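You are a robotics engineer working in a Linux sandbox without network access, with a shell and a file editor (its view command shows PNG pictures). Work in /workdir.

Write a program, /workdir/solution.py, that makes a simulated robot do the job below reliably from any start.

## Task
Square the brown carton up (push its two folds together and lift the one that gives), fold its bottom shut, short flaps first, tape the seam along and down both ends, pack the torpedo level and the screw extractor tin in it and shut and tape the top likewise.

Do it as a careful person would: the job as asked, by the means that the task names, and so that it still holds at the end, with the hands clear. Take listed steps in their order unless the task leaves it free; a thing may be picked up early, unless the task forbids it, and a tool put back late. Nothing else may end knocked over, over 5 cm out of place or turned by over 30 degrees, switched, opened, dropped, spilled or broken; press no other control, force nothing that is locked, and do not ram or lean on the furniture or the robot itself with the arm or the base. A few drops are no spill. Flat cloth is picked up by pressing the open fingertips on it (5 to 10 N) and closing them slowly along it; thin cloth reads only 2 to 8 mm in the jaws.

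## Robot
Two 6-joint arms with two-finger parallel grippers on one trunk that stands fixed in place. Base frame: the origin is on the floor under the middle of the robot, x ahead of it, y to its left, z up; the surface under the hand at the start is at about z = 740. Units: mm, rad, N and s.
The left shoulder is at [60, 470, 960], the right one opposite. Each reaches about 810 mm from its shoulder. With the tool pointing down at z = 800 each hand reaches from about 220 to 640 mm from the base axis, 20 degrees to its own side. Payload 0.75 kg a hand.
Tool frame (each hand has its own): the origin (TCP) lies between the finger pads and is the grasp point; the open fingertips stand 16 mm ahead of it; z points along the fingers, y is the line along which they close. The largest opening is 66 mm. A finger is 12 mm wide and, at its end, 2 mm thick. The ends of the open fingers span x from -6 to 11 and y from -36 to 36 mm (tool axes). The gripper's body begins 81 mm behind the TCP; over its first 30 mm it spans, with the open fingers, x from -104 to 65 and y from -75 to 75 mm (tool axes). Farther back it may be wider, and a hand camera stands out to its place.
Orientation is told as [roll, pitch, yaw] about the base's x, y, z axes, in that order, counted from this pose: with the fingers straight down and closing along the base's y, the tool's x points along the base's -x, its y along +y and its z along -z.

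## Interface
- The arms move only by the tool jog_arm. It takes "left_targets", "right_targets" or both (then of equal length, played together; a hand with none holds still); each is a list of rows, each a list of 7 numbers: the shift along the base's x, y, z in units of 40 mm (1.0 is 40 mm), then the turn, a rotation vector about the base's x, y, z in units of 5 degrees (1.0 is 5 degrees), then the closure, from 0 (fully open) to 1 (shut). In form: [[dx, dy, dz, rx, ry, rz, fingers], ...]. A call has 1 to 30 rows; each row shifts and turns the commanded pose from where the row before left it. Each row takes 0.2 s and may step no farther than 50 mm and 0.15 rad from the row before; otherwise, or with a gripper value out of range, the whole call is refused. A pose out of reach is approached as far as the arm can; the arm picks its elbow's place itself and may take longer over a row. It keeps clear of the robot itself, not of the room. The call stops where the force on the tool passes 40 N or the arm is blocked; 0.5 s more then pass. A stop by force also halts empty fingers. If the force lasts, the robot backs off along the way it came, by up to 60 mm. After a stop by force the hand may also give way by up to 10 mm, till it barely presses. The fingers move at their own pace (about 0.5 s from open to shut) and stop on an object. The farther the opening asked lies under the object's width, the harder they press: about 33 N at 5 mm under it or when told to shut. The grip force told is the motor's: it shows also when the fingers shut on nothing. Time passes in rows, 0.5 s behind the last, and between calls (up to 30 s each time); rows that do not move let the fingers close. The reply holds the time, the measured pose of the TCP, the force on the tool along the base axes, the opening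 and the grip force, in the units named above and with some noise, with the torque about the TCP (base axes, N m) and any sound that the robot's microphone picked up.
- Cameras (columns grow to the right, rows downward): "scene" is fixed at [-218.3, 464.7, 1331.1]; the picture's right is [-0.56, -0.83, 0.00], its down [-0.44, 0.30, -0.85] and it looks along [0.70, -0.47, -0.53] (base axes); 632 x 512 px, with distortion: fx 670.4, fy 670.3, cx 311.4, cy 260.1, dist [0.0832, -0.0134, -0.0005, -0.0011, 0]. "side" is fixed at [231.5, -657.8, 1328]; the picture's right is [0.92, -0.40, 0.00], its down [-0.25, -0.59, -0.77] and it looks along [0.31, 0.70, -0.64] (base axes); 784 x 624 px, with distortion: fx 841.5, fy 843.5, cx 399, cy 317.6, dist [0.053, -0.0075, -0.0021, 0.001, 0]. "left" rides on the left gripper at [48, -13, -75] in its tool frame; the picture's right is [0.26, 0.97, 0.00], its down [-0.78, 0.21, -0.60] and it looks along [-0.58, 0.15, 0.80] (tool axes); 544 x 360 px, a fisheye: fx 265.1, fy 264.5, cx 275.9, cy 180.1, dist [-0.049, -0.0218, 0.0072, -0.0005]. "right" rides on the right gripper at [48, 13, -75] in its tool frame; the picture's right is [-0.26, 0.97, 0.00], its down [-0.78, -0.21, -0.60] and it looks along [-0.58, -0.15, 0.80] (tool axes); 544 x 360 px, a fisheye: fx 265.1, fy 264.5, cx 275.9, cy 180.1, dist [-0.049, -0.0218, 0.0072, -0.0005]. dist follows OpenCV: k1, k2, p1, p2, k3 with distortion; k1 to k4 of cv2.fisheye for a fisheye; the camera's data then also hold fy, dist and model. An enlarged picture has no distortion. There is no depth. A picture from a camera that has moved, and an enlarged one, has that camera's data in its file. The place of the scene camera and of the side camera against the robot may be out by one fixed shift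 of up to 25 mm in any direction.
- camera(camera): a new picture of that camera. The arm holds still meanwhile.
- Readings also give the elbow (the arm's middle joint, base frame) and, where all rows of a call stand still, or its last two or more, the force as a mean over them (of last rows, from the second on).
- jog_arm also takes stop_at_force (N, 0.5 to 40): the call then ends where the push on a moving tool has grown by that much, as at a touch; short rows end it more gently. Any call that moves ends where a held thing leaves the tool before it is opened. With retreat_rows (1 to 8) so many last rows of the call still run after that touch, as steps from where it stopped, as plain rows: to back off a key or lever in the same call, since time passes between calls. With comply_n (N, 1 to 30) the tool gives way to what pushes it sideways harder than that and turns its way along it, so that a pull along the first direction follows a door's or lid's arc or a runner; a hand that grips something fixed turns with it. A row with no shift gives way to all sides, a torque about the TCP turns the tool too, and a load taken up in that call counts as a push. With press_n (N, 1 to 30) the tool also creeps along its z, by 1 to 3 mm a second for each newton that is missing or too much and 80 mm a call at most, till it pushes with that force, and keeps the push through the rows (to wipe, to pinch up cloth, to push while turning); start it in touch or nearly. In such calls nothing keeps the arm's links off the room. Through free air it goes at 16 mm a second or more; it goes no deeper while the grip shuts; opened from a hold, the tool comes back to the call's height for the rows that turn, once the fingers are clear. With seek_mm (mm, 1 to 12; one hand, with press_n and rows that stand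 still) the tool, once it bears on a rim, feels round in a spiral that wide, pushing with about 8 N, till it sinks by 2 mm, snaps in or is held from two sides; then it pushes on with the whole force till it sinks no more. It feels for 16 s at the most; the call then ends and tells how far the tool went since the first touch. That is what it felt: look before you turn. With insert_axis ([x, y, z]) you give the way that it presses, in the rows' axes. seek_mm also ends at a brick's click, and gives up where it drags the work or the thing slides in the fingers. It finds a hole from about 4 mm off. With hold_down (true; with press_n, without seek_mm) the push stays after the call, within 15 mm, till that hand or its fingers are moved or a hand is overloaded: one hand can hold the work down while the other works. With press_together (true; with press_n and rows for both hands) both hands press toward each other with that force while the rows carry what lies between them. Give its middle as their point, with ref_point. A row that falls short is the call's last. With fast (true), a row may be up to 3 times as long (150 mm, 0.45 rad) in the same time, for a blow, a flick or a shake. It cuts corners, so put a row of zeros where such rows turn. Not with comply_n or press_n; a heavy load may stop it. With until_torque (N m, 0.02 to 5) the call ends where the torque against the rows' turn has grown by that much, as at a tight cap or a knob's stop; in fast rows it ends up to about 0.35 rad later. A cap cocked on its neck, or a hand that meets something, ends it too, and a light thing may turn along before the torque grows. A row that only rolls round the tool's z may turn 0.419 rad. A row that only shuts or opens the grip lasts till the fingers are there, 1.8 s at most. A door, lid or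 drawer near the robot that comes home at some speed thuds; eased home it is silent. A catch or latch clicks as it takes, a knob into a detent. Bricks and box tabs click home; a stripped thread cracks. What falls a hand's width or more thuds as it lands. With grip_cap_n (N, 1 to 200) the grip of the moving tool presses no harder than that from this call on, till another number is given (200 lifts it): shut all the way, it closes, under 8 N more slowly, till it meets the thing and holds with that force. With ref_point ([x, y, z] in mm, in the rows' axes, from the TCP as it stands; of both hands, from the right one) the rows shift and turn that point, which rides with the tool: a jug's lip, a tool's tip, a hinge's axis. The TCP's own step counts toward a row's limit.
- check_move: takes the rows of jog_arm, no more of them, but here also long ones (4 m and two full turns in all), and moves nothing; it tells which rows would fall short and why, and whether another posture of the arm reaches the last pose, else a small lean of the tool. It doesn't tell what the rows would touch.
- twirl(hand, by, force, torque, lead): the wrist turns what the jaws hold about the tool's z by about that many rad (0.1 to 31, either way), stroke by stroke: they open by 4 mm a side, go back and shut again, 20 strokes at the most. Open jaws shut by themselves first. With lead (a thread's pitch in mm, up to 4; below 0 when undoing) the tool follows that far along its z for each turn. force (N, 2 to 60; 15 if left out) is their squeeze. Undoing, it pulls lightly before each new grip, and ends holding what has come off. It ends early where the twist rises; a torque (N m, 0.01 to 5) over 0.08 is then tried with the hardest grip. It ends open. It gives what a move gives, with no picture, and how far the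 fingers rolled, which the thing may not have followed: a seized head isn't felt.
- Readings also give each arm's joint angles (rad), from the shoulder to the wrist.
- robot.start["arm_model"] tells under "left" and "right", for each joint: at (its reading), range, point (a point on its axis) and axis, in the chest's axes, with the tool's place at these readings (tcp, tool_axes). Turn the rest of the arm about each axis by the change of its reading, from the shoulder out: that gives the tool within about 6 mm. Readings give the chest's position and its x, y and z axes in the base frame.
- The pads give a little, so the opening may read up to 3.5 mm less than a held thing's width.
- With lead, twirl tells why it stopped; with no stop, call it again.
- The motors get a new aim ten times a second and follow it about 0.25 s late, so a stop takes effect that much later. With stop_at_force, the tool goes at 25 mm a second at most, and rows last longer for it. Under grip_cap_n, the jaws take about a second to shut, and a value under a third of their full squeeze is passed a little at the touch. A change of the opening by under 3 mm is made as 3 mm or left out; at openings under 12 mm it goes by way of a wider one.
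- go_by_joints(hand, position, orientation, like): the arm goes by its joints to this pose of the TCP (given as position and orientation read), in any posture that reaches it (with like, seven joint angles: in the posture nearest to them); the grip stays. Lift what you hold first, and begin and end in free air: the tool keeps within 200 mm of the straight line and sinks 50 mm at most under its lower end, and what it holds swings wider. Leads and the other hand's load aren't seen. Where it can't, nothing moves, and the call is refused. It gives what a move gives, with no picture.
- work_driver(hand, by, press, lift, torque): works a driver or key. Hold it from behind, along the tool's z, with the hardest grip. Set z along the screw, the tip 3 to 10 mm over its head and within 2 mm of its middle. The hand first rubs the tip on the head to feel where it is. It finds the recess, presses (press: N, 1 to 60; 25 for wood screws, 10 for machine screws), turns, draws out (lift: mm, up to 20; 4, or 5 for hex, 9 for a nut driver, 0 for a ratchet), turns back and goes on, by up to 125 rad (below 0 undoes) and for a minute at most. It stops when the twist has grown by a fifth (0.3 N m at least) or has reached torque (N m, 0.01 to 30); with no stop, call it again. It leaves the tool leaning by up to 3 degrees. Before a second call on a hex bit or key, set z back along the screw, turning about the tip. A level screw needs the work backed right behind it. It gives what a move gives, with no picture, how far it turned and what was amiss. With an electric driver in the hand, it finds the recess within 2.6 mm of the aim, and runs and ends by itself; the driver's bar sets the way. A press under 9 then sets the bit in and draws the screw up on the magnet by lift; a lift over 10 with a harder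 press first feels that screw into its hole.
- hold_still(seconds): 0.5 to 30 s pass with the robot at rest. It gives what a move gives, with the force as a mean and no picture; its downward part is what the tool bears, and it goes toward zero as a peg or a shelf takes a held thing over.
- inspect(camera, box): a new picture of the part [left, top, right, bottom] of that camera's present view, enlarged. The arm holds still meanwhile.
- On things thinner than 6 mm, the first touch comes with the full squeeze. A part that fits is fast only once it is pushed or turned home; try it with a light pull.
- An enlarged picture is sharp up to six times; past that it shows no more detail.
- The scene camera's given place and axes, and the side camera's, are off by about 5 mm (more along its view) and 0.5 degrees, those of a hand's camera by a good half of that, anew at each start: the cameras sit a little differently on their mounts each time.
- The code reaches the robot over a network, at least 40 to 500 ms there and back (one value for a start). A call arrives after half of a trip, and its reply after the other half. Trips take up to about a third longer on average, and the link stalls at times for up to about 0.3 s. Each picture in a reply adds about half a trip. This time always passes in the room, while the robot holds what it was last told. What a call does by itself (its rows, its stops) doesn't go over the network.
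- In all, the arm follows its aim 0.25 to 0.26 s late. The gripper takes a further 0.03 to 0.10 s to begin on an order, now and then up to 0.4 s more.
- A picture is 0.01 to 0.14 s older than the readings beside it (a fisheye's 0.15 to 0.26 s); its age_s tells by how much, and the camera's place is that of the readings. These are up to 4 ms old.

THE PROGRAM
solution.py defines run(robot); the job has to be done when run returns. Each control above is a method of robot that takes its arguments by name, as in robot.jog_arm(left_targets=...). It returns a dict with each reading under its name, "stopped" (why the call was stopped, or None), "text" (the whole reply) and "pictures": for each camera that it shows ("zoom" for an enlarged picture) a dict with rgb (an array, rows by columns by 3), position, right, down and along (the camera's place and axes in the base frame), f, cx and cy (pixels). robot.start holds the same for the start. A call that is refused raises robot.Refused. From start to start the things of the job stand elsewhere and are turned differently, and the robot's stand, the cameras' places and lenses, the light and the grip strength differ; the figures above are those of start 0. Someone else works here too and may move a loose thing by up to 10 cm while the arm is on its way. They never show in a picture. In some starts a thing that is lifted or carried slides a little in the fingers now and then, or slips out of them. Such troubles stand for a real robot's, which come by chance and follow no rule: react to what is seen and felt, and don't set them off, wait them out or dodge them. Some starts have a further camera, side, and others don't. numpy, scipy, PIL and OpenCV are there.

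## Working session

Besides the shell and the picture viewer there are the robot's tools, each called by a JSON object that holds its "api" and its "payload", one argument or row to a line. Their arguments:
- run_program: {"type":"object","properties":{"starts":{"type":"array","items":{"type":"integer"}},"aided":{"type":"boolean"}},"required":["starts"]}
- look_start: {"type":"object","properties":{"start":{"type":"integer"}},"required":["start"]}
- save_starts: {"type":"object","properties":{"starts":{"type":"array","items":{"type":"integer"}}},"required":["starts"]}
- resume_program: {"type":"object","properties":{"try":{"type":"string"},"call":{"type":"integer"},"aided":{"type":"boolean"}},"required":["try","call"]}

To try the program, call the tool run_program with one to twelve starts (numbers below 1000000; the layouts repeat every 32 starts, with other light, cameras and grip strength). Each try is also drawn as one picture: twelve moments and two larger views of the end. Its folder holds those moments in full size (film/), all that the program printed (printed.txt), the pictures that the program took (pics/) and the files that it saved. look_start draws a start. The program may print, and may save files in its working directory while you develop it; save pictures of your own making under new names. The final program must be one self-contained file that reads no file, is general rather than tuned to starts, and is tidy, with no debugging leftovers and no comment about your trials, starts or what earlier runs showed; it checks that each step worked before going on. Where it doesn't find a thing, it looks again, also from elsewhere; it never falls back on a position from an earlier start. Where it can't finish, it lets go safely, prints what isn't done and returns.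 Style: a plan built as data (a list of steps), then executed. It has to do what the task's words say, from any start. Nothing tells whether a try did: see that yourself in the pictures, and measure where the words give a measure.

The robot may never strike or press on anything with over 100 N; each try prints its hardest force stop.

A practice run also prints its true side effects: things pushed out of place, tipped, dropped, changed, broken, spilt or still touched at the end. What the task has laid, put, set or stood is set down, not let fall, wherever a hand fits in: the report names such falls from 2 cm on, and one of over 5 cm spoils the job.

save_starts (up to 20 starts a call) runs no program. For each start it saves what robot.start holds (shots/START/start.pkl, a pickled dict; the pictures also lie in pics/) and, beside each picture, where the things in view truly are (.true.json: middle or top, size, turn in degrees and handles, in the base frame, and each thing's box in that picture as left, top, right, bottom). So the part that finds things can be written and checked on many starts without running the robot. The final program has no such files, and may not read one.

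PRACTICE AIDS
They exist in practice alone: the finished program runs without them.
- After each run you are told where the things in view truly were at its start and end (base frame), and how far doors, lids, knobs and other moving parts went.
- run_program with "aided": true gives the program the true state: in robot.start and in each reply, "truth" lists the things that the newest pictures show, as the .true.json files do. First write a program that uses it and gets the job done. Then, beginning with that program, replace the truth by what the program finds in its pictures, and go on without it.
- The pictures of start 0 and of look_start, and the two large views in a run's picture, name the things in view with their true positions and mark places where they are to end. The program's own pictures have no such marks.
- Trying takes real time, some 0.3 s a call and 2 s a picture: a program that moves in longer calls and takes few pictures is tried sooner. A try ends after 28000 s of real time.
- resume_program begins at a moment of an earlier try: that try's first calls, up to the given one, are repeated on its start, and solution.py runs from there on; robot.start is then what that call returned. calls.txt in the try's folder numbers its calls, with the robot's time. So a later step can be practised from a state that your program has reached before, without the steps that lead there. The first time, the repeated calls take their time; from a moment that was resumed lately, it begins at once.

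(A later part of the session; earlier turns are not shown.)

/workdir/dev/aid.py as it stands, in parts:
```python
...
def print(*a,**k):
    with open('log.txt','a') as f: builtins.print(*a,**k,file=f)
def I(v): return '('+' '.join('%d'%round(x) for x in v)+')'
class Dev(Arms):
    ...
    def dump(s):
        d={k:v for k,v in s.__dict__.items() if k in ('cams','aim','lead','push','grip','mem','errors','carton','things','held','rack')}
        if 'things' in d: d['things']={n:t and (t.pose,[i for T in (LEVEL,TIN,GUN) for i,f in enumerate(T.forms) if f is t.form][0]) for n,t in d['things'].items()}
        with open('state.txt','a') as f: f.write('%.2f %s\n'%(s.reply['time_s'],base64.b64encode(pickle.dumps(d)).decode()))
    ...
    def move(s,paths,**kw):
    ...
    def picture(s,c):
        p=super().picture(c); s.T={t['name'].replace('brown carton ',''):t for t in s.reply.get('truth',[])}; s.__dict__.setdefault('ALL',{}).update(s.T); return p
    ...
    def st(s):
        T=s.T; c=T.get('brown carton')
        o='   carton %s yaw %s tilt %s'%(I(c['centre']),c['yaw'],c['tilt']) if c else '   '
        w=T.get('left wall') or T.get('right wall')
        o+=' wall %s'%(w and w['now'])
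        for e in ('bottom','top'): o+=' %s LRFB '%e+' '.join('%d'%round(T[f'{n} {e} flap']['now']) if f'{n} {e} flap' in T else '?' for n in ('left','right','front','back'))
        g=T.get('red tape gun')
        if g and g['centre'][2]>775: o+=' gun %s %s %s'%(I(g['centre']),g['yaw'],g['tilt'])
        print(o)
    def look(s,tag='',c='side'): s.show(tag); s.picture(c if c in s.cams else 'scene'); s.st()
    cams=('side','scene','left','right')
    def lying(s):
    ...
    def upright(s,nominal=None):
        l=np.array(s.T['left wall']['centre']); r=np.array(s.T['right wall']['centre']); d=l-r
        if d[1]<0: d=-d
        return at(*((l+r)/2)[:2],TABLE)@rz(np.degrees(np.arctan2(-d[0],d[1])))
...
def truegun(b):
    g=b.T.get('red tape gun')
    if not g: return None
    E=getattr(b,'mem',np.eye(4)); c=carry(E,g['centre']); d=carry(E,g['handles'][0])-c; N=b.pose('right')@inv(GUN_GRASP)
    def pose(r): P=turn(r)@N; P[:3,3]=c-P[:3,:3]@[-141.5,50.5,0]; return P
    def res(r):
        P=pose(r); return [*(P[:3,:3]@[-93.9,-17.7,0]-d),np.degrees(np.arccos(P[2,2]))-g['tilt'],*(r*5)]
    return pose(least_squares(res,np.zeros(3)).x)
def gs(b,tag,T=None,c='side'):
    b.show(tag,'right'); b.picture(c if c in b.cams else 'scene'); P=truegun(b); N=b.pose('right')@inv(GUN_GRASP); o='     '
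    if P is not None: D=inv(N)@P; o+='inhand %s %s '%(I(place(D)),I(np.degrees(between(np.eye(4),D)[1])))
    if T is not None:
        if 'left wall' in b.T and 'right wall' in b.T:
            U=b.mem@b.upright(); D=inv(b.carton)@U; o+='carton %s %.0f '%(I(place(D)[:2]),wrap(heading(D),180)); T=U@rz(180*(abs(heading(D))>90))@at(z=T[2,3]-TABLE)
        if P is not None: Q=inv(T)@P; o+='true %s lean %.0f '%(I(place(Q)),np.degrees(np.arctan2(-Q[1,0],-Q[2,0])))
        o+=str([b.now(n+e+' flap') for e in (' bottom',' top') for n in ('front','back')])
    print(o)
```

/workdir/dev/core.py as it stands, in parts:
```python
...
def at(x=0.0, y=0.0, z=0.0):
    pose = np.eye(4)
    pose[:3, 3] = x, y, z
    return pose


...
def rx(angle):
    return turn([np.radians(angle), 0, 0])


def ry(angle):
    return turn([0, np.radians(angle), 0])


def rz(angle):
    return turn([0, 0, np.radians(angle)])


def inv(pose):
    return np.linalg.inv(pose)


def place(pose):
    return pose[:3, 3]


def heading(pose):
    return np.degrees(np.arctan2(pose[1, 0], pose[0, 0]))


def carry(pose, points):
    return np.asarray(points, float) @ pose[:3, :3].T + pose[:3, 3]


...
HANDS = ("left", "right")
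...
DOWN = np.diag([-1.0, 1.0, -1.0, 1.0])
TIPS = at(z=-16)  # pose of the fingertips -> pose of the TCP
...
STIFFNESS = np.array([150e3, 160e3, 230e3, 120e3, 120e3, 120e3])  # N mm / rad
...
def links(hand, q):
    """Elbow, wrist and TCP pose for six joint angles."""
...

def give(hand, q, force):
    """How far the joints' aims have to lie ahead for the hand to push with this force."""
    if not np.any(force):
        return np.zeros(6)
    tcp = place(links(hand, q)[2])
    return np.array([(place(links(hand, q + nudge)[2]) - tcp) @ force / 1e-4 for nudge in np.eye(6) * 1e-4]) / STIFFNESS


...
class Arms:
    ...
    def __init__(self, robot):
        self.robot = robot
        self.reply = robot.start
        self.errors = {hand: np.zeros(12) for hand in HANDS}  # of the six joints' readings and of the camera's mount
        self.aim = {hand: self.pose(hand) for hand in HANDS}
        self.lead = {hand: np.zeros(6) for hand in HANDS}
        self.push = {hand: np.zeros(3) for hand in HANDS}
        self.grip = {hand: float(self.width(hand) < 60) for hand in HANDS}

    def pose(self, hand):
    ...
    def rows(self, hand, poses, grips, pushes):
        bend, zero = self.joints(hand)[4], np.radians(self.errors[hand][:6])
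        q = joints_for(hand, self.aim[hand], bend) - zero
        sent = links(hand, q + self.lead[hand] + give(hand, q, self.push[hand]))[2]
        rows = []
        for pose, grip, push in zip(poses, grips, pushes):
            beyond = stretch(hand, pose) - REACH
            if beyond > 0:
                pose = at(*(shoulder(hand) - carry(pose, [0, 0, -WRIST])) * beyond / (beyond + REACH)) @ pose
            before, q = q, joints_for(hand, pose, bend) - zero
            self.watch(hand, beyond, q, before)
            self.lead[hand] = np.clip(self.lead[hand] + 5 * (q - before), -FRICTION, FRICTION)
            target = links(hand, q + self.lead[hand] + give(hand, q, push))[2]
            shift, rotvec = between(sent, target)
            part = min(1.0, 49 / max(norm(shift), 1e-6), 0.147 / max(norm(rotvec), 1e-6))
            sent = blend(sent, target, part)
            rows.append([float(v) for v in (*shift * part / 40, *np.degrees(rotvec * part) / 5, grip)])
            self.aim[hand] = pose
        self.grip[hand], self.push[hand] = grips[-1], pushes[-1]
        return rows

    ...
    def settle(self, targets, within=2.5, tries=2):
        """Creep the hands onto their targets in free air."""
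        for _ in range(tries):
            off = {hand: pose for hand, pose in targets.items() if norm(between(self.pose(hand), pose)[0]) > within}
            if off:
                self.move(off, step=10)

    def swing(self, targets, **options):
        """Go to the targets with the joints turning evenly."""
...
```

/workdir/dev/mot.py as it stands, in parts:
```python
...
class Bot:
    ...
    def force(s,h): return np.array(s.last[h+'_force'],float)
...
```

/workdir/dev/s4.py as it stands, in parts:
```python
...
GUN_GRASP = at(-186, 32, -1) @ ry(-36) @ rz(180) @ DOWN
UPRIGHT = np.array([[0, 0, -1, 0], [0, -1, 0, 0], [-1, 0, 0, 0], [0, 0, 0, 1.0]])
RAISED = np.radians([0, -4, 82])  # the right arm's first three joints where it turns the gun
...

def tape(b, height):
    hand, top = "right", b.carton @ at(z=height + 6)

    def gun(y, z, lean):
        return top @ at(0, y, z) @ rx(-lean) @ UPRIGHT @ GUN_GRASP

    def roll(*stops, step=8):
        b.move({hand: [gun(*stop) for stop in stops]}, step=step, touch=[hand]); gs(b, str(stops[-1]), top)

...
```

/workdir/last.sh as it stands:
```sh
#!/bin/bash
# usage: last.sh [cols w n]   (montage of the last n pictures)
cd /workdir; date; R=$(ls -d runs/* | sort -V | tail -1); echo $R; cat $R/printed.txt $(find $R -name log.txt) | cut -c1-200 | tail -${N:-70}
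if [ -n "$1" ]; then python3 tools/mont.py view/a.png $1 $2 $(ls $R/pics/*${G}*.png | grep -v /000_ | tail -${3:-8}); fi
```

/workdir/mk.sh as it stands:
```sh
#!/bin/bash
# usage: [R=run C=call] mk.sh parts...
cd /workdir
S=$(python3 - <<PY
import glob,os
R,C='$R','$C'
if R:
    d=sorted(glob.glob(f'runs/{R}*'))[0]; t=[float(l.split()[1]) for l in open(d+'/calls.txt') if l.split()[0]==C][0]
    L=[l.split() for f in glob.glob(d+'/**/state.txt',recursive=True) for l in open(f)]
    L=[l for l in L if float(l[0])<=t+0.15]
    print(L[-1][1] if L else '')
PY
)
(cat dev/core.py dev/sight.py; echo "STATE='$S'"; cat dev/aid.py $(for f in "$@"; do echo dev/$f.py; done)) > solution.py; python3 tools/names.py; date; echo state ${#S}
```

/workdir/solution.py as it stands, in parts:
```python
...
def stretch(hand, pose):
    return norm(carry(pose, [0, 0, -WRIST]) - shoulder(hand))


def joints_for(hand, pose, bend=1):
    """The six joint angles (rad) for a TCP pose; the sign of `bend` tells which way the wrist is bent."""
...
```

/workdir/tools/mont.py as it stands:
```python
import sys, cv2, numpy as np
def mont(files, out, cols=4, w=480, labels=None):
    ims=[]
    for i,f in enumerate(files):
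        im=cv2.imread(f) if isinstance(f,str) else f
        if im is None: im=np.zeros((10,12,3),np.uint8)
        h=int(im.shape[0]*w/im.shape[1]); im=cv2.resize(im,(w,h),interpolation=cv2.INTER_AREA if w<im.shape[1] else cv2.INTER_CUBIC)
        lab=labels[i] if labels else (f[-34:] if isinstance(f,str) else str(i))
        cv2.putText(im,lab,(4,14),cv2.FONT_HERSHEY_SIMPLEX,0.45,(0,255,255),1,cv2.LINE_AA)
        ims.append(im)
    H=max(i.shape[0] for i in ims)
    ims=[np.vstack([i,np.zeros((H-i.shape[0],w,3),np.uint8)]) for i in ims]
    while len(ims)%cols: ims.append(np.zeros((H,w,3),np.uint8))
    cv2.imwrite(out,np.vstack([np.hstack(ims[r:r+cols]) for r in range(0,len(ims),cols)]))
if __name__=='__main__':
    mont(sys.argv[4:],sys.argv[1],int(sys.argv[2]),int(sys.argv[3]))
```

View /workdir/view/a.png

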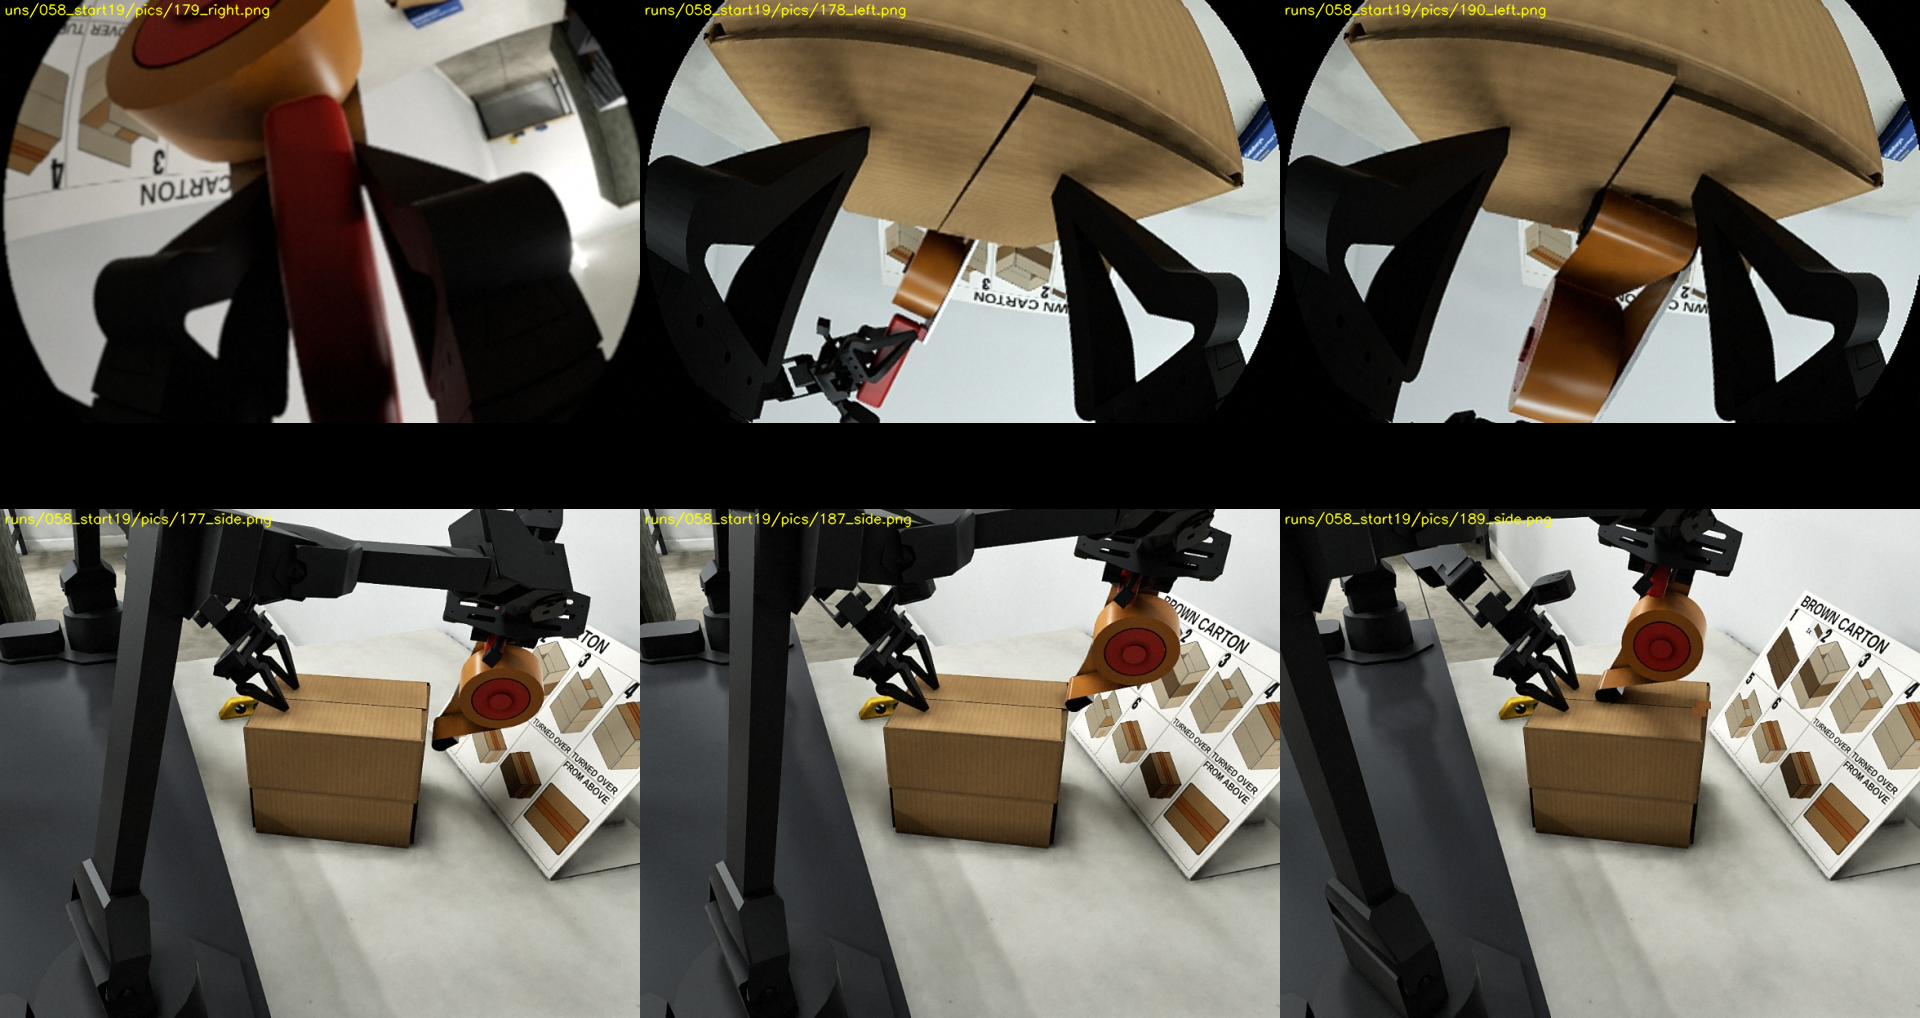

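```bash
cd /workdir && ls old runs | tr '\n' ' '; grep -l "rip" runs/*/printed.txt runs/*/*/log.txt runs/*/log.txt 2>/dev/null
```

```text
old: e1.py e2.py e3.py e4.py e5.py e6.py  runs: 003_start28 004_start1 005_start11 006_start25 007_start25 008_start25 009_start25 010_start11 011_start11 012_start11 013_start11 014_start19 015_start19 016_start19 017_start19 018_start19 019_start19 020_start19 021_start19 022_start25 023_start19 024_start19 024_start51 025_start19 026_start19 027_start19 028_start19 029_start19 030_start19 031_start19 032_start19 033_start19 034_start19 035_start19 036_start19 037_start19 038_start19 039_start19 040_start19 041_start19 042_start19 043_start19 044_start19 045_start19 046_start19 047_start19 048_start12 048_start19 048_start7 049_start19 049_start24 050_start19 050_start24 051_start19 051_start24 052_start19 053_start19 054_start19 055_start19 056_start19 057_start19 058_start19 runs/044_start19/log.txt
runs/045_start19/log.txt
runs/047_start19/log.txt
runs/050_start19/log.txt
runs/051_start19/log.txt
runs/058_start19/log.txt
```

```bash
cd /workdir && for r in 044 045 047; do echo == $r; cut -c1-170 runs/${r}_start19/log.txt | tail -32; done; cat dev/x6.py dev/x7.py dev/x8.py | cut -c1-220
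```

```text
== 044
gripped t=168/18 | l (381 15 946) e (-4 3 2) (-1 1 2) F (2 -1 20) w 65.0 | r (475 -548 766) e (1 1 0) (0 0 0) F (-13 3 3) w 21.6 
   carton (301 -85 875) yaw -78.0 tilt 90 wall 90.1 bottom LRFB 100 102 91 91 top LRFB 0 0 9 -4
up t=180/45 | l (381 15 946) e (-4 3 3) (-1 1 2) F (0 0 21) w 65.0 | r (448 -331 1148) e (4 1 6) (0 5 0) F (11 7 -1) w 21.6 
   carton (301 -85 875) yaw -78.0 tilt 90 wall 90.1 bottom LRFB 100 101 91 91 top LRFB 0 0 9 -4 gun (443 -355 1099) -158.0 86
before t=183/55 | l (381 15 946) e (-4 3 3) (-1 1 1) F (1 -1 21) w 65.0 | r (429 -254 1051) e (0 0 0) (0 0 0) F (-9 -7 -2) w 21.8 
   carton (301 -85 875) yaw -78.0 tilt 90 wall 90.1 bottom LRFB 100 101 91 91 top LRFB 0 0 9 -4 gun (429 -284 1001) -87.0 90
140 t=185/60 | l (380 15 946) e (-4 3 3) (-1 1 1) F (2 0 21) w 65.0 | r (425 -233 1050) e (1 1 -1) (0 0 0) F (-5 -9 -1) w 21.8 
   carton (301 -85 875) yaw -78.0 tilt 90 wall 90.1 bottom LRFB 100 101 91 91 top LRFB 0 0 9 -4 gun (425 -263 1000) -88.0 90
130 t=187/64 | l (380 15 946) e (-4 3 3) (-1 1 2) F (2 0 21) w 65.0 | r (423 -224 1050) e (1 1 -1) (0 0 0) F (-6 -10 -2) w 21.8 
   carton (301 -85 875) yaw -78.0 tilt 90 wall 90.0 bottom LRFB 100 101 91 91 top LRFB 0 0 9 -4 gun (423 -254 1000) -88.0 90
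122 t=188/68 | l (380 15 946) e (-4 3 3) (-1 1 2) F (1 0 21) w 65.0 | r (421 -216 1050) e (1 1 0) (0 0 0) F (-5 -10 -2) w 21.8 
   carton (301 -85 875) yaw -78.0 tilt 90 wall 90.0 bottom LRFB 100 101 91 91 top LRFB 0 0 9 -4 gun (422 -246 1000) -90.0 90
-30 t=190/74 | l (380 15 946) e (-4 3 3) (-1 1 2) F (1 0 22) w 65.0 | r (422 -216 1081) e (1 1 -2) (0 0 0) F (0 0 -14) w 21.8 
   carton (301 -85 875) yaw -78.0 tilt 90 wall 90.0 bottom LRFB 100 101 91 91 top LRFB 0 0 9 -4 gun (422 -244 1031) -88.0 90
   TEXT ['heard: rip']
top t=194/83 | l (380 15 946) e (-4 3 3) (-1 1 2) F (1 1 22) w 65.2 | r (418 -190 1118) e (4 -5 -2) (-3 -1 -1) F (-5 -17 -5) w 23.0 
   carton (301 -85 875) yaw -78.0 tilt 90 wall 90.0 bottom LRFB 100 101 91 91 top LRFB 0 0 9 -4 gun (420 -223 1069) -80.0 90
   TEXT ['heard: rip']
mid t=198/91 | l (380 15 946) e (-4 3 3) (-1 1 2) F (-1 1 19) w 65.2 | r (396 -97 1131) e (1 0 12) (-3 -3 0) F (-3 -11 5) w 28.8 
   carton (300 -85 875) yaw -78.0 tilt 90 wall 90.0 bottom LRFB 100 101 91 91 top LRFB 0 0 9 -4 gun (404 -141 1088) -73.0 93
== 045
gripped t=168/19 | r (474 -551 768) e (2 -1 1) (0 -1 0) F (-3 1 5) w 21.8 
      read (154 -585 -158) lean 92 side -70      true (149 -593 -160) lean 90 side -71  T (386 -67 929) 12 [90.9, 90.8]
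   TEXT ["right hand out of reach, approached as far as the arm can: row 4 (row 4: the arm can't take that pose from this posture; short by 14.0 mm and 0.0 rad)"]
   WARN {'right jump': '(-12 11 131 59 3 -62)(-12 8 130 25 6 -28)'}
== 047
before t=184/2 | r (429 -254 1051) e (0 0 0) (0 0 0) F (-8 -6 -1) w 21.8 
      read (2 -160 -62) lean -0 side -0      true (-2 -175 -71) lean 2 side 0  T (386 -67 929) 12 [90.9, 90.6]
150 t=185/6 | r (429 -245 1040) e (0 0 0) (0 0 0) F (-7 -9 1) w 21.8 
      read (3 -136 -70) lean -5 side -0      true (-1 -153 -80) lean -3 side 0  T (386 -67 929) 12 [90.9, 90.6]
-120 -80 t=188/12 | r (426 -219 1038) e (3 -5 -1) (-2 0 0) F (-5 -15 -1) w 21.8 
      read (6 -116 -73) lean -3 side 0      true (4 -134 -82) lean -0 side 0  T (386 -67 929) 12 [90.9, 90.6]
-120 -65 t=189/16 | r (426 -217 1050) e (3 -3 -4) (-3 0 -1) F (2 -6 -14) w 21.8 
      read (7 -115 -61) lean -2 side 0      true (4 -135 -71) lean 1 side 0  T (386 -67 929) 12 [90.9, 90.6]
-110 -65 t=191/20 | r (425 -210 1053) e (4 -6 -1) (-3 -1 -1) F (-4 -16 -2) w 22.4 
      read (8 -109 -58) lean -2 side -0      true (4 -134 -71) lean 3 side 0  T (386 -67 929) 12 [90.9, 90.6]
-110 -50 t=192/24 | r (425 -208 1065) e (4 -4 -5) (-3 -1 -1) F (1 -6 -15) w 22.4 
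      read (8 -108 -47) lean -2 side -0      true (8 -135 -59) lean 4 side -1  T (386 -67 929) 12 [90.9, 90.6]
-95 -50 t=194/28 | r (422 -195 1068) e (4 -5 -1) (-3 -1 -1) F (-5 -17 -3) w 23.5 
      read (9 -94 -44) lean -2 side -0      true (7 -135 -58) lean 8 side -1  T (386 -67 929) 12 [90.9, 90.6]
   TEXT ['heard: rip']
-95 -35 t=196/33 | r (422 -194 1079) e (4 -4 -5) (-3 -1 -1) F (0 -5 -14) w 23.5 
      read (9 -94 -33) lean -2 side -0      true (8 -136 -46) lean 9 side -1  T (386 -66 929) 12 [90.9, 90.6]
off t=200/42 | r (431 -243 1107) e (2 0 -2) (0 0 0) F (6 10 -8) w 21.6 
      read (6 -133 -2) lean -5 side 0      true (10 -148 -16) lean -3 side -2  T (386 -66 929) 12 [90.9, 90.5]
off t=203/47 | r (436 -261 1149) e (3 2 -1) (0 0 0) F (-1 3 -14) w 21.6 
      read (8 -151 40) lean -5 side -0      true (8 -161 27) lean -4 side -2  T (386 -66 929) 12 [90.9, 90.5]
   TEXT ['heard: snap']
off t=206/54 | r (438 -261 1198) e (5 2 -2) (0 0 0) F (-1 2 -12) w 21.6 
      read (10 -151 89) lean -5 side -0      true (18 -158 79) lean -4 side -3  T (386 -67 929) 12 [90.9, 90.4]
LEVEL=rx(-90)@rz(-90)@DOWN
def reach_in(h,U,x,y,z,dip=50,slew=0,roll=0):
    "middle of the fingertips at x,y,z; the tool points in from this hand's end, fingers close across the seam"
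    s=SIDE[h]
    return U@at(x,y,z)@rz(slew)@rx(s*dip)@ry(roll)@rz(0 if s>0 else 180)@LEVEL@TIPS
def longflaps(b,H):
    L=lambda x,y,z,**k: reach_in('left',H,x,y,z,**k)
    def R(a,r=62,y=25,down=0): return reach_in('right',H,-85+r*sind(a)-5*cosd(a),y,4+r*cosd(a)+4*sind(a)-down,dip=50,slew=-15)
    b.swing({'left':L(72,150,110),'right':at(z=70)@R(-25)},grip={'left':0,'right':1})
    b.settle({'left':L(72,150,110),'right':at(z=70)@R(-25)})
    b.move({'left':[L(72,85,50),L(72,65,10),L(58,65,-4)]},step=10,touch=['left']); b.look('backstop')
    b.move({'right':[R(-25),R(0),R(15),R(30),R(45)]},step=10,touch=['right']); b.look('45')
    b.move({'right':[R(60,60,20),R(75,55,12),R(90,45,5)]},step=10,touch=['right'])
    b.move({'right':[R(90,45,5)]*3},push={'right':[0,0,-18]}); b.look('near flat')
    def F(a,r=58): return L(85-r*sind(a)+3*cosd(a)-33,62,4+r*cosd(a)+4*sind(a))
    b.move({'left':[L(66,65,10),F(-12),F(0),F(15),F(30),F(45)]},step=10,touch=['left']); b.look('45')
    b.move({'left':[F(60),F(75,55),F(90,52)]},step=10,touch=['left'])
    b.move({'left':[F(90,52)]*3},push={'left':[0,0,-18]}); b.look('far flat')
    b.move({'right':[at(z=40)@R(90,45,5),at(0,-150,120)@R(90,45,5)]},step=15); b.look('off')
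def main6(b):
    b.picture('side'); H=b.upright()@at(z=183); x,z=-20,-17
    both(b,[(H,x,z-30,80,0,-10,66)],step=5,touch=HANDS,grip=0); b.look('open')
    both(b,[(H,x,z+80,75,0,-15,66),(H,x,z+130,70,0,-60,66)],step=12); b.look('out')
    longflaps(b,b.upright()@at(z=183))
GRIP=at(-184,32,-2)@DOWN
UPRIGHT=np.array([[0,0,-1,0],[0,-1,0,0],[-1,0,0,0],[0,0,0,1.]])
def gun(T,y,z,lean,x=0): return T@at(x,y,z)@rx(-lean)@UPRIGHT
def gunrest(b): return b.thing('red tape gun')@at(141.5,-50.5,29)
def fetch_gun(b,G):
    h='right'
    b.swing({h:at(z=100)@G@GRIP},grip=0.1); b.settle({h:at(z=100)@G@GRIP})
    b.move({h:G@GRIP},step=12); b.settle({h:G@GRIP}); b.fingers(h,1); b.look('gripped')
    b.move({h:at(z=250)@G@GRIP},step=20)
def truegun(b):
    g=b.T.get('red tape gun')
    if not g: return None
    c=np.array(g['centre']); d=np.array(g['handles'][0])-c; N=b.pose('right')@inv(GRIP)
    def pose(r): P=turn(r)@N; P[:3,3]=c-P[:3,:3]@[-141.5,50.5,0]; return P
    def res(r):
        P=pose(r); return [*(P[:3,:3]@[-93.9,-17.7,0]-d),np.degrees(np.arccos(P[2,2]))-g['tilt'],*(r*5)]
    return pose(least_squares(res,np.zeros(3)).x)
def gs(b,tag,T=None,c='side'):
    b.show(tag,'right'); b.picture(c); P=truegun(b)
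    if 'left wall' in b.T and 'right wall' in b.T: b.mem=b.upright()@at(z=189)
    T=b.mem
    for n,Q in (('read',b.pose('right')@inv(GRIP)),('true',P)):
        if Q is None: continue
        Q=inv(T)@Q; print('     ',n,I(place(Q)),'lean %.0f side %.0f'%(np.degrees(np.arctan2(-Q[1,0],-Q[2,0])),np.degrees(np.arcsin(-Q[0,0]))),end='')
    print('  T',I(place(T)),round(heading(T)),[b.now(n+' bottom flap') for n in ('front','back')])
    return P
def main(b):
    h='right'
    b.picture('side'); T=b.mem=b.upright()@at(z=189)
    K=inv(gs(b,'before'))@b.pose(h)
    P=lambda *a: gun(T,*a)@K
    b.move({h:P(-150,-80,-3)},step=8); b.settle({h:P(-150,-80,-3)},within=1); K=inv(gs(b,'150'))@b.pose(h)
    for y,z in ((-120,-80),(-120,-65),(-110,-65),(-110,-50),(-95,-50),(-95,-35)):
        b.move({h:P(y,z,-3)},step=5,touch=[h]); gs(b,f'{y} {z}')
    b.move({h:P(-125,-35,-3)},step=5,touch=[h]); b.move({h:P(-150,-10,-3)},step=5,touch=[h]); gs(b,'off')
    b.move({h:P(-170,30,-3)},step=5,touch=[h]); gs(b,'off')
    b.move({h:P(-170,80,-3)},step=5,touch=[h]); gs(b,'off')
```

```bash
cd /workdir && python3 - <<'E'
s=open('dev/core.py').read()
s=s.replace('''def give(hand, q, force):
    """How far the joints' aims have to lie ahead for the hand to push with this force."""
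    if not np.any(force):
        return np.zeros(6)
    tcp = place(links(hand, q)[2])
    return np.array([(place(links(hand, q + nudge)[2]) - tcp) @ force / 1e-4 for nudge in np.eye(6) * 1e-4]) / STIFFNESS
''','''def give(hand, q, force, point):
    """How far the joints' aims have to lie ahead for a point of the hand to push with this force."""
    if not np.any(force):
        return np.zeros(6)
    before = carry(links(hand, q)[2], point)
    return np.array([(carry(links(hand, q + nudge)[2], point) - before) @ force / 1e-4 for nudge in np.eye(6) * 1e-4]) / STIFFNESS
''')
s=s.replace('''        self.push = {hand: np.zeros(3) for hand in HANDS}
''','''        self.push = {hand: np.zeros(3) for hand in HANDS}
        self.point = {hand: np.zeros(3) for hand in HANDS}  # that pushes, in the tool's axes
''')
s=s.replace("give(hand, q, self.push[hand])","give(hand, q, self.push[hand], self.point[hand])").replace("give(hand, q, push)","give(hand, q, push, self.point[hand])")
open('dev/core.py','w').write(s)
s=open('dev/aid.py').read()
s=s.replace("'held','rack')","'held','rack','point')")
s=s.replace("N=b.pose('right')@inv(GUN_GRASP)\n    def pose","N=b.pose('right')@inv(GUN_HELD)\n    def pose").replace("N=b.pose('right')@inv(GUN_GRASP); o='     '","N=b.pose('right')@inv(GUN_HELD); o='     '")
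s=s.replace("o+='true %s lean %.0f '%(I(place(Q)),np.degrees(np.arctan2(-Q[1,0],-Q[2,0])))","o+='true %s lean %.0f side %.0f steer %.0f '%(I(place(Q)),np.degrees(np.arctan2(-Q[1,0],-Q[2,0])),np.degrees(np.arcsin(-Q[2,2])),np.degrees(np.arcsin(Q[1,2])))")
s=s.replace("    print(o)\ndef begin","    print(o)\n    return P\ndef begin")
open('dev/aid.py','w').write(s)
s=open('dev/s4.py').read()
s=s.replace("UPRIGHT = np","GUN_HELD = at(-186, 32, -1) @ ry(-50) @ rz(180) @ DOWN\nUPRIGHT = np")
s=s[:s.index("def tape(")]
open('dev/s4.py','w').write(s)
E
cat > dev/e1.py <<'E'
def main(b):
    hand="right"; height=183
    b.picture('side'); b.carton=b.mem@b.upright(); print(I(place(b.carton)),heading(b.carton))
    top=b.carton@at(z=height+6)
    K=[GUN_HELD]
    def gun(y,z,lean): return top@at(0,y,z)@rx(-lean)@UPRIGHT@K[0]
    def roll(stops,fy=0,fz=0,step=8):
        b.move({hand:[gun(*s) for s in stops]},step=step,touch=[hand],push={hand:top[:3,:3]@[0,fy,fz]}); return gs(b,str(stops[-1]),top)
    def press(x,y,z): return top@at(x,y,z)@ry(50)@rz(180)@DOWN@TIPS
    b.swing({hand:gun(-165,50,-5)})
    b.move({hand:gun(-155,-62,-5)},step=15); b.settle({hand:gun(-155,-62,-5)})
    K[0]=inv(gs(b,'before',top))@b.pose(hand); b.point[hand]=place(inv(K[0]))
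    b.move({hand:gun(-150,-62,-5)},step=8); b.settle({hand:gun(-150,-62,-5)},within=1.5); gs(b,'before',top); b.picture('left'); b.picture('right')
    roll([(-135,-62,-5)]*3,10,step=5)
    roll([(-135,-5,-5)],10,3)
    roll([(-134,6,-5),(-130,13,-5),(-122,14,-5)],6,0,step=5)
    roll([(-110,12,-5),(-100,12,-5),(-90,12,-5)],3,-12,step=5)
    roll([(-40,12,-5)],3,-12); b.picture('left')
    roll([(5,12,-10)],3,-12); b.picture('left')
    b.move({"left": [at(z=30) @ b.aim["left"], top @ at(20, 60, 60) @ inv(top) @ b.aim["left"]]})
    b.swing({"left": press(90, 50, 50)}); b.look('shifted')
    b.move({"left": [press(66, 40, 15), press(62, 40, 0)]}, step=10)
    b.move({"left": [press(62, 40, 0)] * 3}, push={"left": [0, 0, -11]}); b.look('pressing'); b.picture('left')
    roll([(60,12,0)],3,-12)
    roll([(105,12,30)],3,-12)
    roll([(118,12,55)],0,-10)
    roll([(128,11,56),(134,5,58),(136,-4,60),(135,-12,60)],-5,-3,step=5)
    roll([(135,-25,60)]*3,-10,-3,step=5)
    roll([(135,-62,60)],-10,-3); b.picture('scene'); b.picture('left')
    roll([(135,-62,40)],-6)
    roll([(138,-62,25)],-6); b.picture('scene')
    roll([(150,-62,20)],0); b.picture('scene')
    roll([(170,-70,20)],0); b.picture('scene')
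    roll([(175,40,20)],step=15); b.picture('scene')
E
R=058 C=138 ./mk.sh s1 s2 s3 s4 e1
```

```text
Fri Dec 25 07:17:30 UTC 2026
state 2968
```

{"api": "resume_program", "payload": {
  "try": "058_start19",
  "call": 138,
  "aided": true
}}

```text
start 19: the program crashed; ended at 259 s after 6 calls; force stops 0; side effects: pa carton back bottom is still touched; pa carton front bottom is still touched; pa gun is still touched; picture: runs/059_start19/film.png
truly, at the start (base frame, mm): brown carton middle [356.0, -142.0, 742.0], turned -91.0 degrees; torpedo level middle [343.0, 150.0, 759.0], turned -143.0 degrees; brown carton inside top [311.0, -141.0, 828.0], turned -91.0 degrees; screw extractor tin middle [520.0, 143.0, 755.0], turned -100.0 degrees; brown carton left wall middle [357.0, -106.0, 749.0], turned to 2.0 degrees (shut 90.0, open 0.0); brown carton left bottom flap middle [267.0, -105.0, 749.0], turned to 0.0 degrees (shut 90.0, open 0.0); brown carton front bottom flap middle [262.0, -140.0, 742.0], turned to 0.0 degrees (shut 90.0, open 0.0); brown carton left top flap middle [447.0, -108.0, 749.0], turned to 0.0 degrees (shut 90.0, open 0.0); brown carton front top flap middle [450.0, -143.0, 742.0], turned to 0.0 degrees (shut 90.0, open 0.0); brown carton back wall middle [353.0, -311.0, 752.0], turned to 178.0 degrees (shut 90.0, open 0.0); brown carton back bottom flap middle [259.0, -310.0, 752.0], turned to 0.0 degrees (shut 90.0, open 0.0); brown carton back top flap middle [447.0, -313.0, 752.0], turned to 0.0 degrees (shut 90.0, open 0.0); brown carton right wall middle [352.0, -347.0, 745.0], turned to 2.0 degrees (shut 90.0, open 0.0); brown carton right bottom flap middle [263.0, -345.0, 745.0], turned to -0.0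 degrees (shut 90.0, open 0.0); brown carton right top flap middle [442.0, -348.0, 745.0], turned to -0.0 degrees (shut 90.0, open 0.0)
truly, at the end (base frame, mm): brown carton middle [348.0, -186.0, 876.0], turned -28.0 degrees; torpedo level middle [338.0, 239.0, 759.0], turned 178.0 degrees; brown carton inside top [389.0, -109.0, 921.0], turned -28.0 degrees; screw extractor tin middle [532.0, 236.0, 755.0], turned -180.0 degrees; brown carton left bottom flap middle [322.0, -75.0, 923.0], turned to 90.2 degrees (shut 90.0, open 0.0); red tape gun middle [583.0, -216.0, 1000.0], turned 143.0 degrees; brown carton left wall middle [285.0, -53.0, 876.0], turned to 87.7 degrees (shut 90.0, open 0.0); brown carton front bottom flap middle [368.0, -148.0, 927.0], turned to 90.3 degrees (shut 90.0, open 0.0); brown carton back bottom flap middle [415.0, -74.0, 927.0], turned to 90.3 degrees (shut 90.0, open 0.0); brown carton back wall middle [436.0, -36.0, 876.0], turned to 92.3 degrees (shut 90.0, open 0.0); brown carton right bottom flap middle [462.0, -147.0, 923.0], turned to 90.3 degrees (shut 90.0, open 0.0); brown carton left top flap middle [285.0, -53.0, 786.0], turned to -0.0 degrees (shut 90.0, open 0.0); brown carton right wall middle [499.0, -169.0, 876.0], turned to 87.7 degrees (shut 90.0, open 0.0); brown carton front top flap middle [348.0, -186.0, 783.0], turned to -0.5 degrees (shut 90.0, open 0.0); brown carton back top flap middle [435.0, -37.0, 783.0], turned to 1.8 degrees (shut 90.0, open 0.0); brown carton right top flap middle [499.0, -169.0, 787.0], turned to -0.0 degrees (shut 90.0, open 0.0)
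truly, parts that move: brown carton left wall turns from 90 (shut) to 0 (open) degrees: 2 at the start, 2 to 91.2 on the way, 87.7 at the end; brown carton left bottom flap turns from 90 (shut) to 0 (open) degrees: 0 at the start, 0 to 151.1 on the way, 90.2 at the end; brown carton front bottom flap turns from 90 (shut) to 0 (open) degrees: 0 at the start, 0 to 90.7 on the way, 90.3 at the end; brown carton left top flap turns from 90 (shut) to 0 (open) degrees: 0 at the start, 0 to 0 on the way, -0 at the end; brown carton front top flap turns from 90 (shut) to 0 (open) degrees: 0 at the start, -7.5 to 4.6 on the way, -0.5 at the end; brown carton back wall turns from 90 (shut) to 0 (open) degrees: 178 at the start, 88.8 to 178 on the way, 92.3 at the end; brown carton back bottom flap turns from 90 (shut) to 0 (open) degrees: 0 at the start, -2.6 to 90.3 on the way, 90.3 at the end; brown carton back top flap turns from 90 (shut) to 0 (open) degrees: 0 at the start, 0 to 1.8 on the way, 1.8 at the end
Traceback (most recent call last):
ValueError: not enough values to unpack (expected 2, got 0)

During handling of the above exception, another exception occurred:

Traceback (most recent call last):
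  File "solution.py", line 660, in run
    try: main(b)
         ~~~~^^^
  File "solution.py", line 1104, in main
    K[0]=inv(gs(b,'before',top))@b.pose(hand); b.point[hand]=place(inv(K[0]))
         ~~~^^^^^^^^^^^^^^^^^^^^
  File "solution.py", line 40, in inv
    return np.linalg.inv(pose)
           ~~~~~~~~~~~~~^^^^^^
numpy.linalg.LinAlgError: 0-dimensional array given. Array must be at least two-dimensional
```

```bash
cd /workdir && ./last.sh 5 384 30
```

```text
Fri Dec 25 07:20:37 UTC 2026
runs/059_start19
Traceback (most recent call last):
ValueError: not enough values to unpack (expected 2, got 0)

During handling of the above exception, another exception occurred:

Traceback (most recent call last):
  File "solution.py", line 660, in run
    try: main(b)
         ~~~~^^^
  File "solution.py", line 1104, in main
    K[0]=inv(gs(b,'before',top))@b.pose(hand); b.point[hand]=place(inv(K[0]))
         ~~~^^^^^^^^^^^^^^^^^^^^
  File "solution.py", line 40, in inv
    return np.linalg.inv(pose)
           ~~~~~~~~~~~~~^^^^^^
numpy.linalg.LinAlgError: 0-dimensional array given. Array must be at least two-dimensional
(397 -109 740) 61.604191450741354
   WARN {'right beyond': 15}
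before t=259/11 | r (577 -204 1050) e (1 0 0) (0 0 0) F (24 8 0) w 21.8 
     inhand (4 0 0) (0 1 0) carton (0 0) 0 true (1 -155 -65) lean -5 side 1 steer -0 [90.3, 90.3, -0.5, None]
```

```bash
cd /workdir && grep -n "print(o)" -A2 dev/aid.py | tail -8 | cut -c1-100; tail -c 400 dev/aid.py
```

```text
50-    def look(s,tag='',c='side'): s.show(tag); s.picture(c if c in s.cams else 'scene'); s.st()
51-    cams=('side','scene','left','right')
--
77:            print(o); s.st()
78-def flat_truth(T):
79-    L=[(n,q) for n,q in (('front bottom flap',(-93.5,0)),('front top flap',(93.5,0)),('back botto
--
104:    print(o)
.0f '%(I(place(D)[:2]),wrap(heading(D),180)); T=U@rz(180*(abs(heading(D))>90))@at(z=T[2,3]-TABLE)
        if P is not None: Q=inv(T)@P; o+='true %s lean %.0f side %.0f steer %.0f '%(I(place(Q)),np.degrees(np.arctan2(-Q[1,0],-Q[2,0])),np.degrees(np.arcsin(-Q[2,2])),np.degrees(np.arcsin(Q[1,2])))
        o+=str([b.now(n+e+' flap') for e in (' bottom',' top') for n in ('front','back')])
    print(o)
```

```bash
cd /workdir && echo "    return P" >> dev/aid.py && R=058 C=138 ./mk.sh s1 s2 s3 s4 e1 && python3 - <<'E'
exec(open('/workdir/solution.py').read())
import builtins
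for T in (at(397,-109,929)@rz(61.6),at(385,-115,929)@rz(60),at(385,-115,846)@rz(60)):
  for s in [(-165,50,-5),(-135,-62,-5),(-135,0,-5),(-122,14,-5),(-122,14,5),(-40,12,-5),(60,12,0),(105,12,30),(118,12,55),(135,-12,60),(135,-62,60),(135,-62,25),(175,40,20)]:
    P=T@at(0,s[0],s[1])@rx(-s[2])@UPRIGHT@GUN_HELD; q=joints_for('right',P)
    builtins.print(s,round(stretch('right',P)),I(np.degrees(q)),I(place(P)),I(links('right',q)[1]))
E
```

```text
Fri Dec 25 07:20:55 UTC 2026
state 2968
(-165, 50, -5) 609 (17 41 16 30 94 -33) (585 -209 1162) (532 -330 1312)
(-135, -62, -5) 533 (19 24 68 33 63 -49) (559 -195 1050) (509 -314 1202)
(-135, 0, -5) 564 (19 25 54 30 74 -42) (559 -195 1112) (509 -314 1264)
(-122, 14, -5) 565 (20 23 54 29 75 -40) (547 -189 1126) (498 -308 1278)
(-122, 14, 5) 538 (26 15 66 21 64 -40) (519 -174 1131) (446 -280 1283)
(-40, 12, -5) 523 (29 12 72 26 66 -35) (475 -150 1124) (426 -269 1276)
(60, 12, 0) 484 (46 1 85 12 56 -19) (373 -95 1127) (312 -208 1280)
(105, 12, 30) 471 (81 2 89 -41 60 20) (248 -27 1118) (119 -104 1251)
(118, 12, 55) 477 (97 16 88 -66 75 32) (176 12 1074) (5 -42 1162)
(135, -12, 60) 479 (101 23 87 -70 79 37) (151 25 1038) (-26 -25 1114)
(135, -62, 60) 465 (101 26 91 -72 76 44) (151 25 988) (-26 -25 1064)
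(135, -62, 25) 436 (81 4 99 -43 50 31) (235 -20 1049) (117 -102 1188)
(175, 40, 20) 506 (83 4 78 -31 67 18) (214 -9 1155) (107 -97 1298)
(-165, 50, -5) 593 (16 30 35 30 87 -36) (570 -221 1162) (517 -339 1314)
(-135, -62, -5) 516 (19 19 75 33 61 -49) (544 -206 1050) (491 -324 1202)
(-135, 0, -5) 548 (19 20 62 30 71 -42) (544 -206 1112) (491 -324 1264)
(-122, 14, -5) 549 (20 18 62 29 72 -40) (533 -199 1126) (480 -317 1278)
(-122, 14, 5) 524 (26 11 72 20 62 -39) (505 -183 1131) (429 -287 1283)
(-40, 12, -5) 509 (29 8 77 26 63 -34) (462 -158 1124) (409 -276 1276)
(60, 12, 0) 475 (47 -2 88 10 55 -15) (361 -100 1127) (297 -211 1280)
(105, 12, 30) 471 (83 2 89 -43 63 23) (238 -29 1118) (108 -102 1251)
(118, 12, 55) 482 (99 17 86 -66 78 33) (167 12 1074) (-5 -37 1162)
(135, -12, 60) 486 (102 24 85 -69 81 37) (143 26 1038) (-36 -19 1114)
(135, -62, 60) 473 (102 28 89 -70 78 44) (143 26 988) (-36 -19 1064)
(135, -62, 25) 436 (83 4 99 -44 52 34) (226 -22 1049) (105 -101 1188)
(175, 40, 20) 507 (85 4 78 -33 68 21) (205 -10 1155) (95 -95 1298)
(-165, 50, -5) 548 (16 24 62 32 69 -47) (570 -221 1079) (517 -339 1231)
(-135, -62, -5) 483 (19 23 86 39 49 -60) (544 -206 967) (491 -324 1119)
(-135, 0, -5) 506 (19 20 78 34 57 -52) (544 -206 1029) (491 -324 1181)
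(-122, 14, -5) 505 (20 18 78 33 58 -50) (533 -199 1043) (480 -317 1195)
(-122, 14, 5) 477 (26 11 88 24 47 -46) (505 -183 1048) (429 -287 1200)
(-40, 12, -5) 462 (29 9 92 31 50 -43) (462 -158 1041) (409 -276 1193)
(60, 12, 0) 423 (47 0 103 13 39 -20) (361 -100 1044) (297 -211 1197)
(105, 12, 30) 425 (83 5 102 -50 52 36) (238 -29 1035) (108 -102 1168)
(118, 12, 55) 454 (99 23 94 -69 73 46) (167 12 991) (-5 -37 1079)
(135, -12, 60) 467 (102 31 91 -71 77 49) (143 26 955) (-36 -19 1031)
(135, -62, 60) 462 (102 36 92 -73 75 56) (143 26 905) (-36 -19 981)
(135, -62, 25) 399 (83 9 109 -54 42 49) (226 -22 966) (105 -101 1105)
(175, 40, 20) 455 (85 4 94 -38 55 32) (205 -10 1072) (95 -95 1215)
```

{"api": "resume_program", "payload": {
  "try": "058_start19",
  "call": 138,
  "aided": true
}}

```text
start 19: the program ran to its end; ended at 318 s after 60 calls; force stops 0; side effects: pa carton back bottom is still touched; pa gun is still touched; picture: runs/060_start19/film.png
truly, at the start (base frame, mm): brown carton middle [356.0, -142.0, 742.0], turned -91.0 degrees; torpedo level middle [343.0, 150.0, 759.0], turned -143.0 degrees; brown carton inside top [311.0, -141.0, 828.0], turned -91.0 degrees; screw extractor tin middle [520.0, 143.0, 755.0], turned -100.0 degrees; brown carton left wall middle [357.0, -106.0, 749.0], turned to 2.0 degrees (shut 90.0, open 0.0); brown carton left bottom flap middle [267.0, -105.0, 749.0], turned to 0.0 degrees (shut 90.0, open 0.0); brown carton front bottom flap middle [262.0, -140.0, 742.0], turned to 0.0 degrees (shut 90.0, open 0.0); brown carton left top flap middle [447.0, -108.0, 749.0], turned to 0.0 degrees (shut 90.0, open 0.0); brown carton front top flap middle [450.0, -143.0, 742.0], turned to 0.0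 degrees (shut 90.0, open 0.0); brown carton back wall middle [353.0, -311.0, 752.0], turned to 178.0 degrees (shut 90.0, open 0.0); brown carton back bottom flap middle [259.0, -310.0, 752.0], turned to 0.0 degrees (shut 90.0, open 0.0); brown carton back top flap middle [447.0, -313.0, 752.0], turned to 0.0 degrees (shut 90.0, open 0.0); brown carton right wall middle [352.0, -347.0, 745.0], turned to 2.0 degrees (shut 90.0, open 0.0); brown carton right bottom flap middle [263.0, -345.0, 745.0], turned to -0.0 degrees (shut 90.0, open 0.0); brown carton right top flap middle [442.0, -348.0, 745.0], turned to -0.0 degrees (shut 90.0, open 0.0)
truly, at the end (base frame, mm): brown carton middle [345.0, -185.0, 876.0], turned -29.0 degrees; torpedo level middle [338.0, 239.0, 759.0], turned 178.0 degrees; brown carton inside top [388.0, -109.0, 921.0], turned -29.0 degrees; screw extractor tin middle [532.0, 236.0, 755.0], turned -180.0 degrees; brown carton back bottom flap middle [414.0, -75.0, 927.0], turned to 90.3 degrees (shut 90.0, open 0.0); red tape gun middle [230.0, -25.0, 1134.0], turned -30.0 degrees; brown carton back wall middle [436.0, -37.0, 876.0], turned to 92.3 degrees (shut 90.0, open 0.0); brown carton left bottom flap middle [321.0, -74.0, 923.0], turned to 90.2 degrees (shut 90.0, open 0.0); brown carton front bottom flap middle [366.0, -148.0, 927.0], turned to 90.3 degrees (shut 90.0, open 0.0); brown carton left wall middle [284.0, -52.0, 876.0], turned to 87.7 degrees (shut 90.0, open 0.0); brown carton right bottom flap middle [460.0, -148.0, 923.0], turned to 90.0 degrees (shut 90.0, open 0.0); brown carton back top flap middle [435.0, -38.0, 783.0], turned to 1.9 degrees (shut 90.0, open 0.0); brown carton right wall middle [497.0, -170.0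, 876.0], turned to 87.7 degrees (shut 90.0, open 0.0); brown carton left top flap middle [284.0, -52.0, 786.0], turned to -0.0 degrees (shut 90.0, open 0.0); brown carton front top flap middle [345.0, -186.0, 783.0], turned to -0.4 degrees (shut 90.0, open 0.0); brown carton right top flap middle [497.0, -171.0, 786.0], turned to -0.0 degrees (shut 90.0, open 0.0)
truly, parts that move: brown carton left wall turns from 90 (shut) to 0 (open) degrees: 2 at the start, 2 to 87.7 on the way, 87.7 at the end; brown carton left bottom flap turns from 90 (shut) to 0 (open) degrees: 0 at the start, 0 to 90.5 on the way, 90.2 at the end; brown carton front bottom flap turns from 90 (shut) to 0 (open) degrees: 0 at the start, 0 to 90.3 on the way, 90.3 at the end; brown carton left top flap turns from 90 (shut) to 0 (open) degrees: 0 at the start, 0 to 0 on the way, -0 at the end; brown carton front top flap turns from 90 (shut) to 0 (open) degrees: 0 at the start, -1.6 to 1.6 on the way, -0.4 at the end; brown carton back wall turns from 90 (shut) to 0 (open) degrees: 178 at the start, 92.3 to 178 on the way, 92.3 at the end; brown carton back bottom flap turns from 90 (shut) to 0 (open) degrees: 0 at the start, 0 to 90.3 on the way, 90.3 at the end; brown carton back top flap turns from 90 (shut) to 0 (open) degrees: 0 at the start, -0.1 to 3.1 on the way, 1.9 at the end
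```

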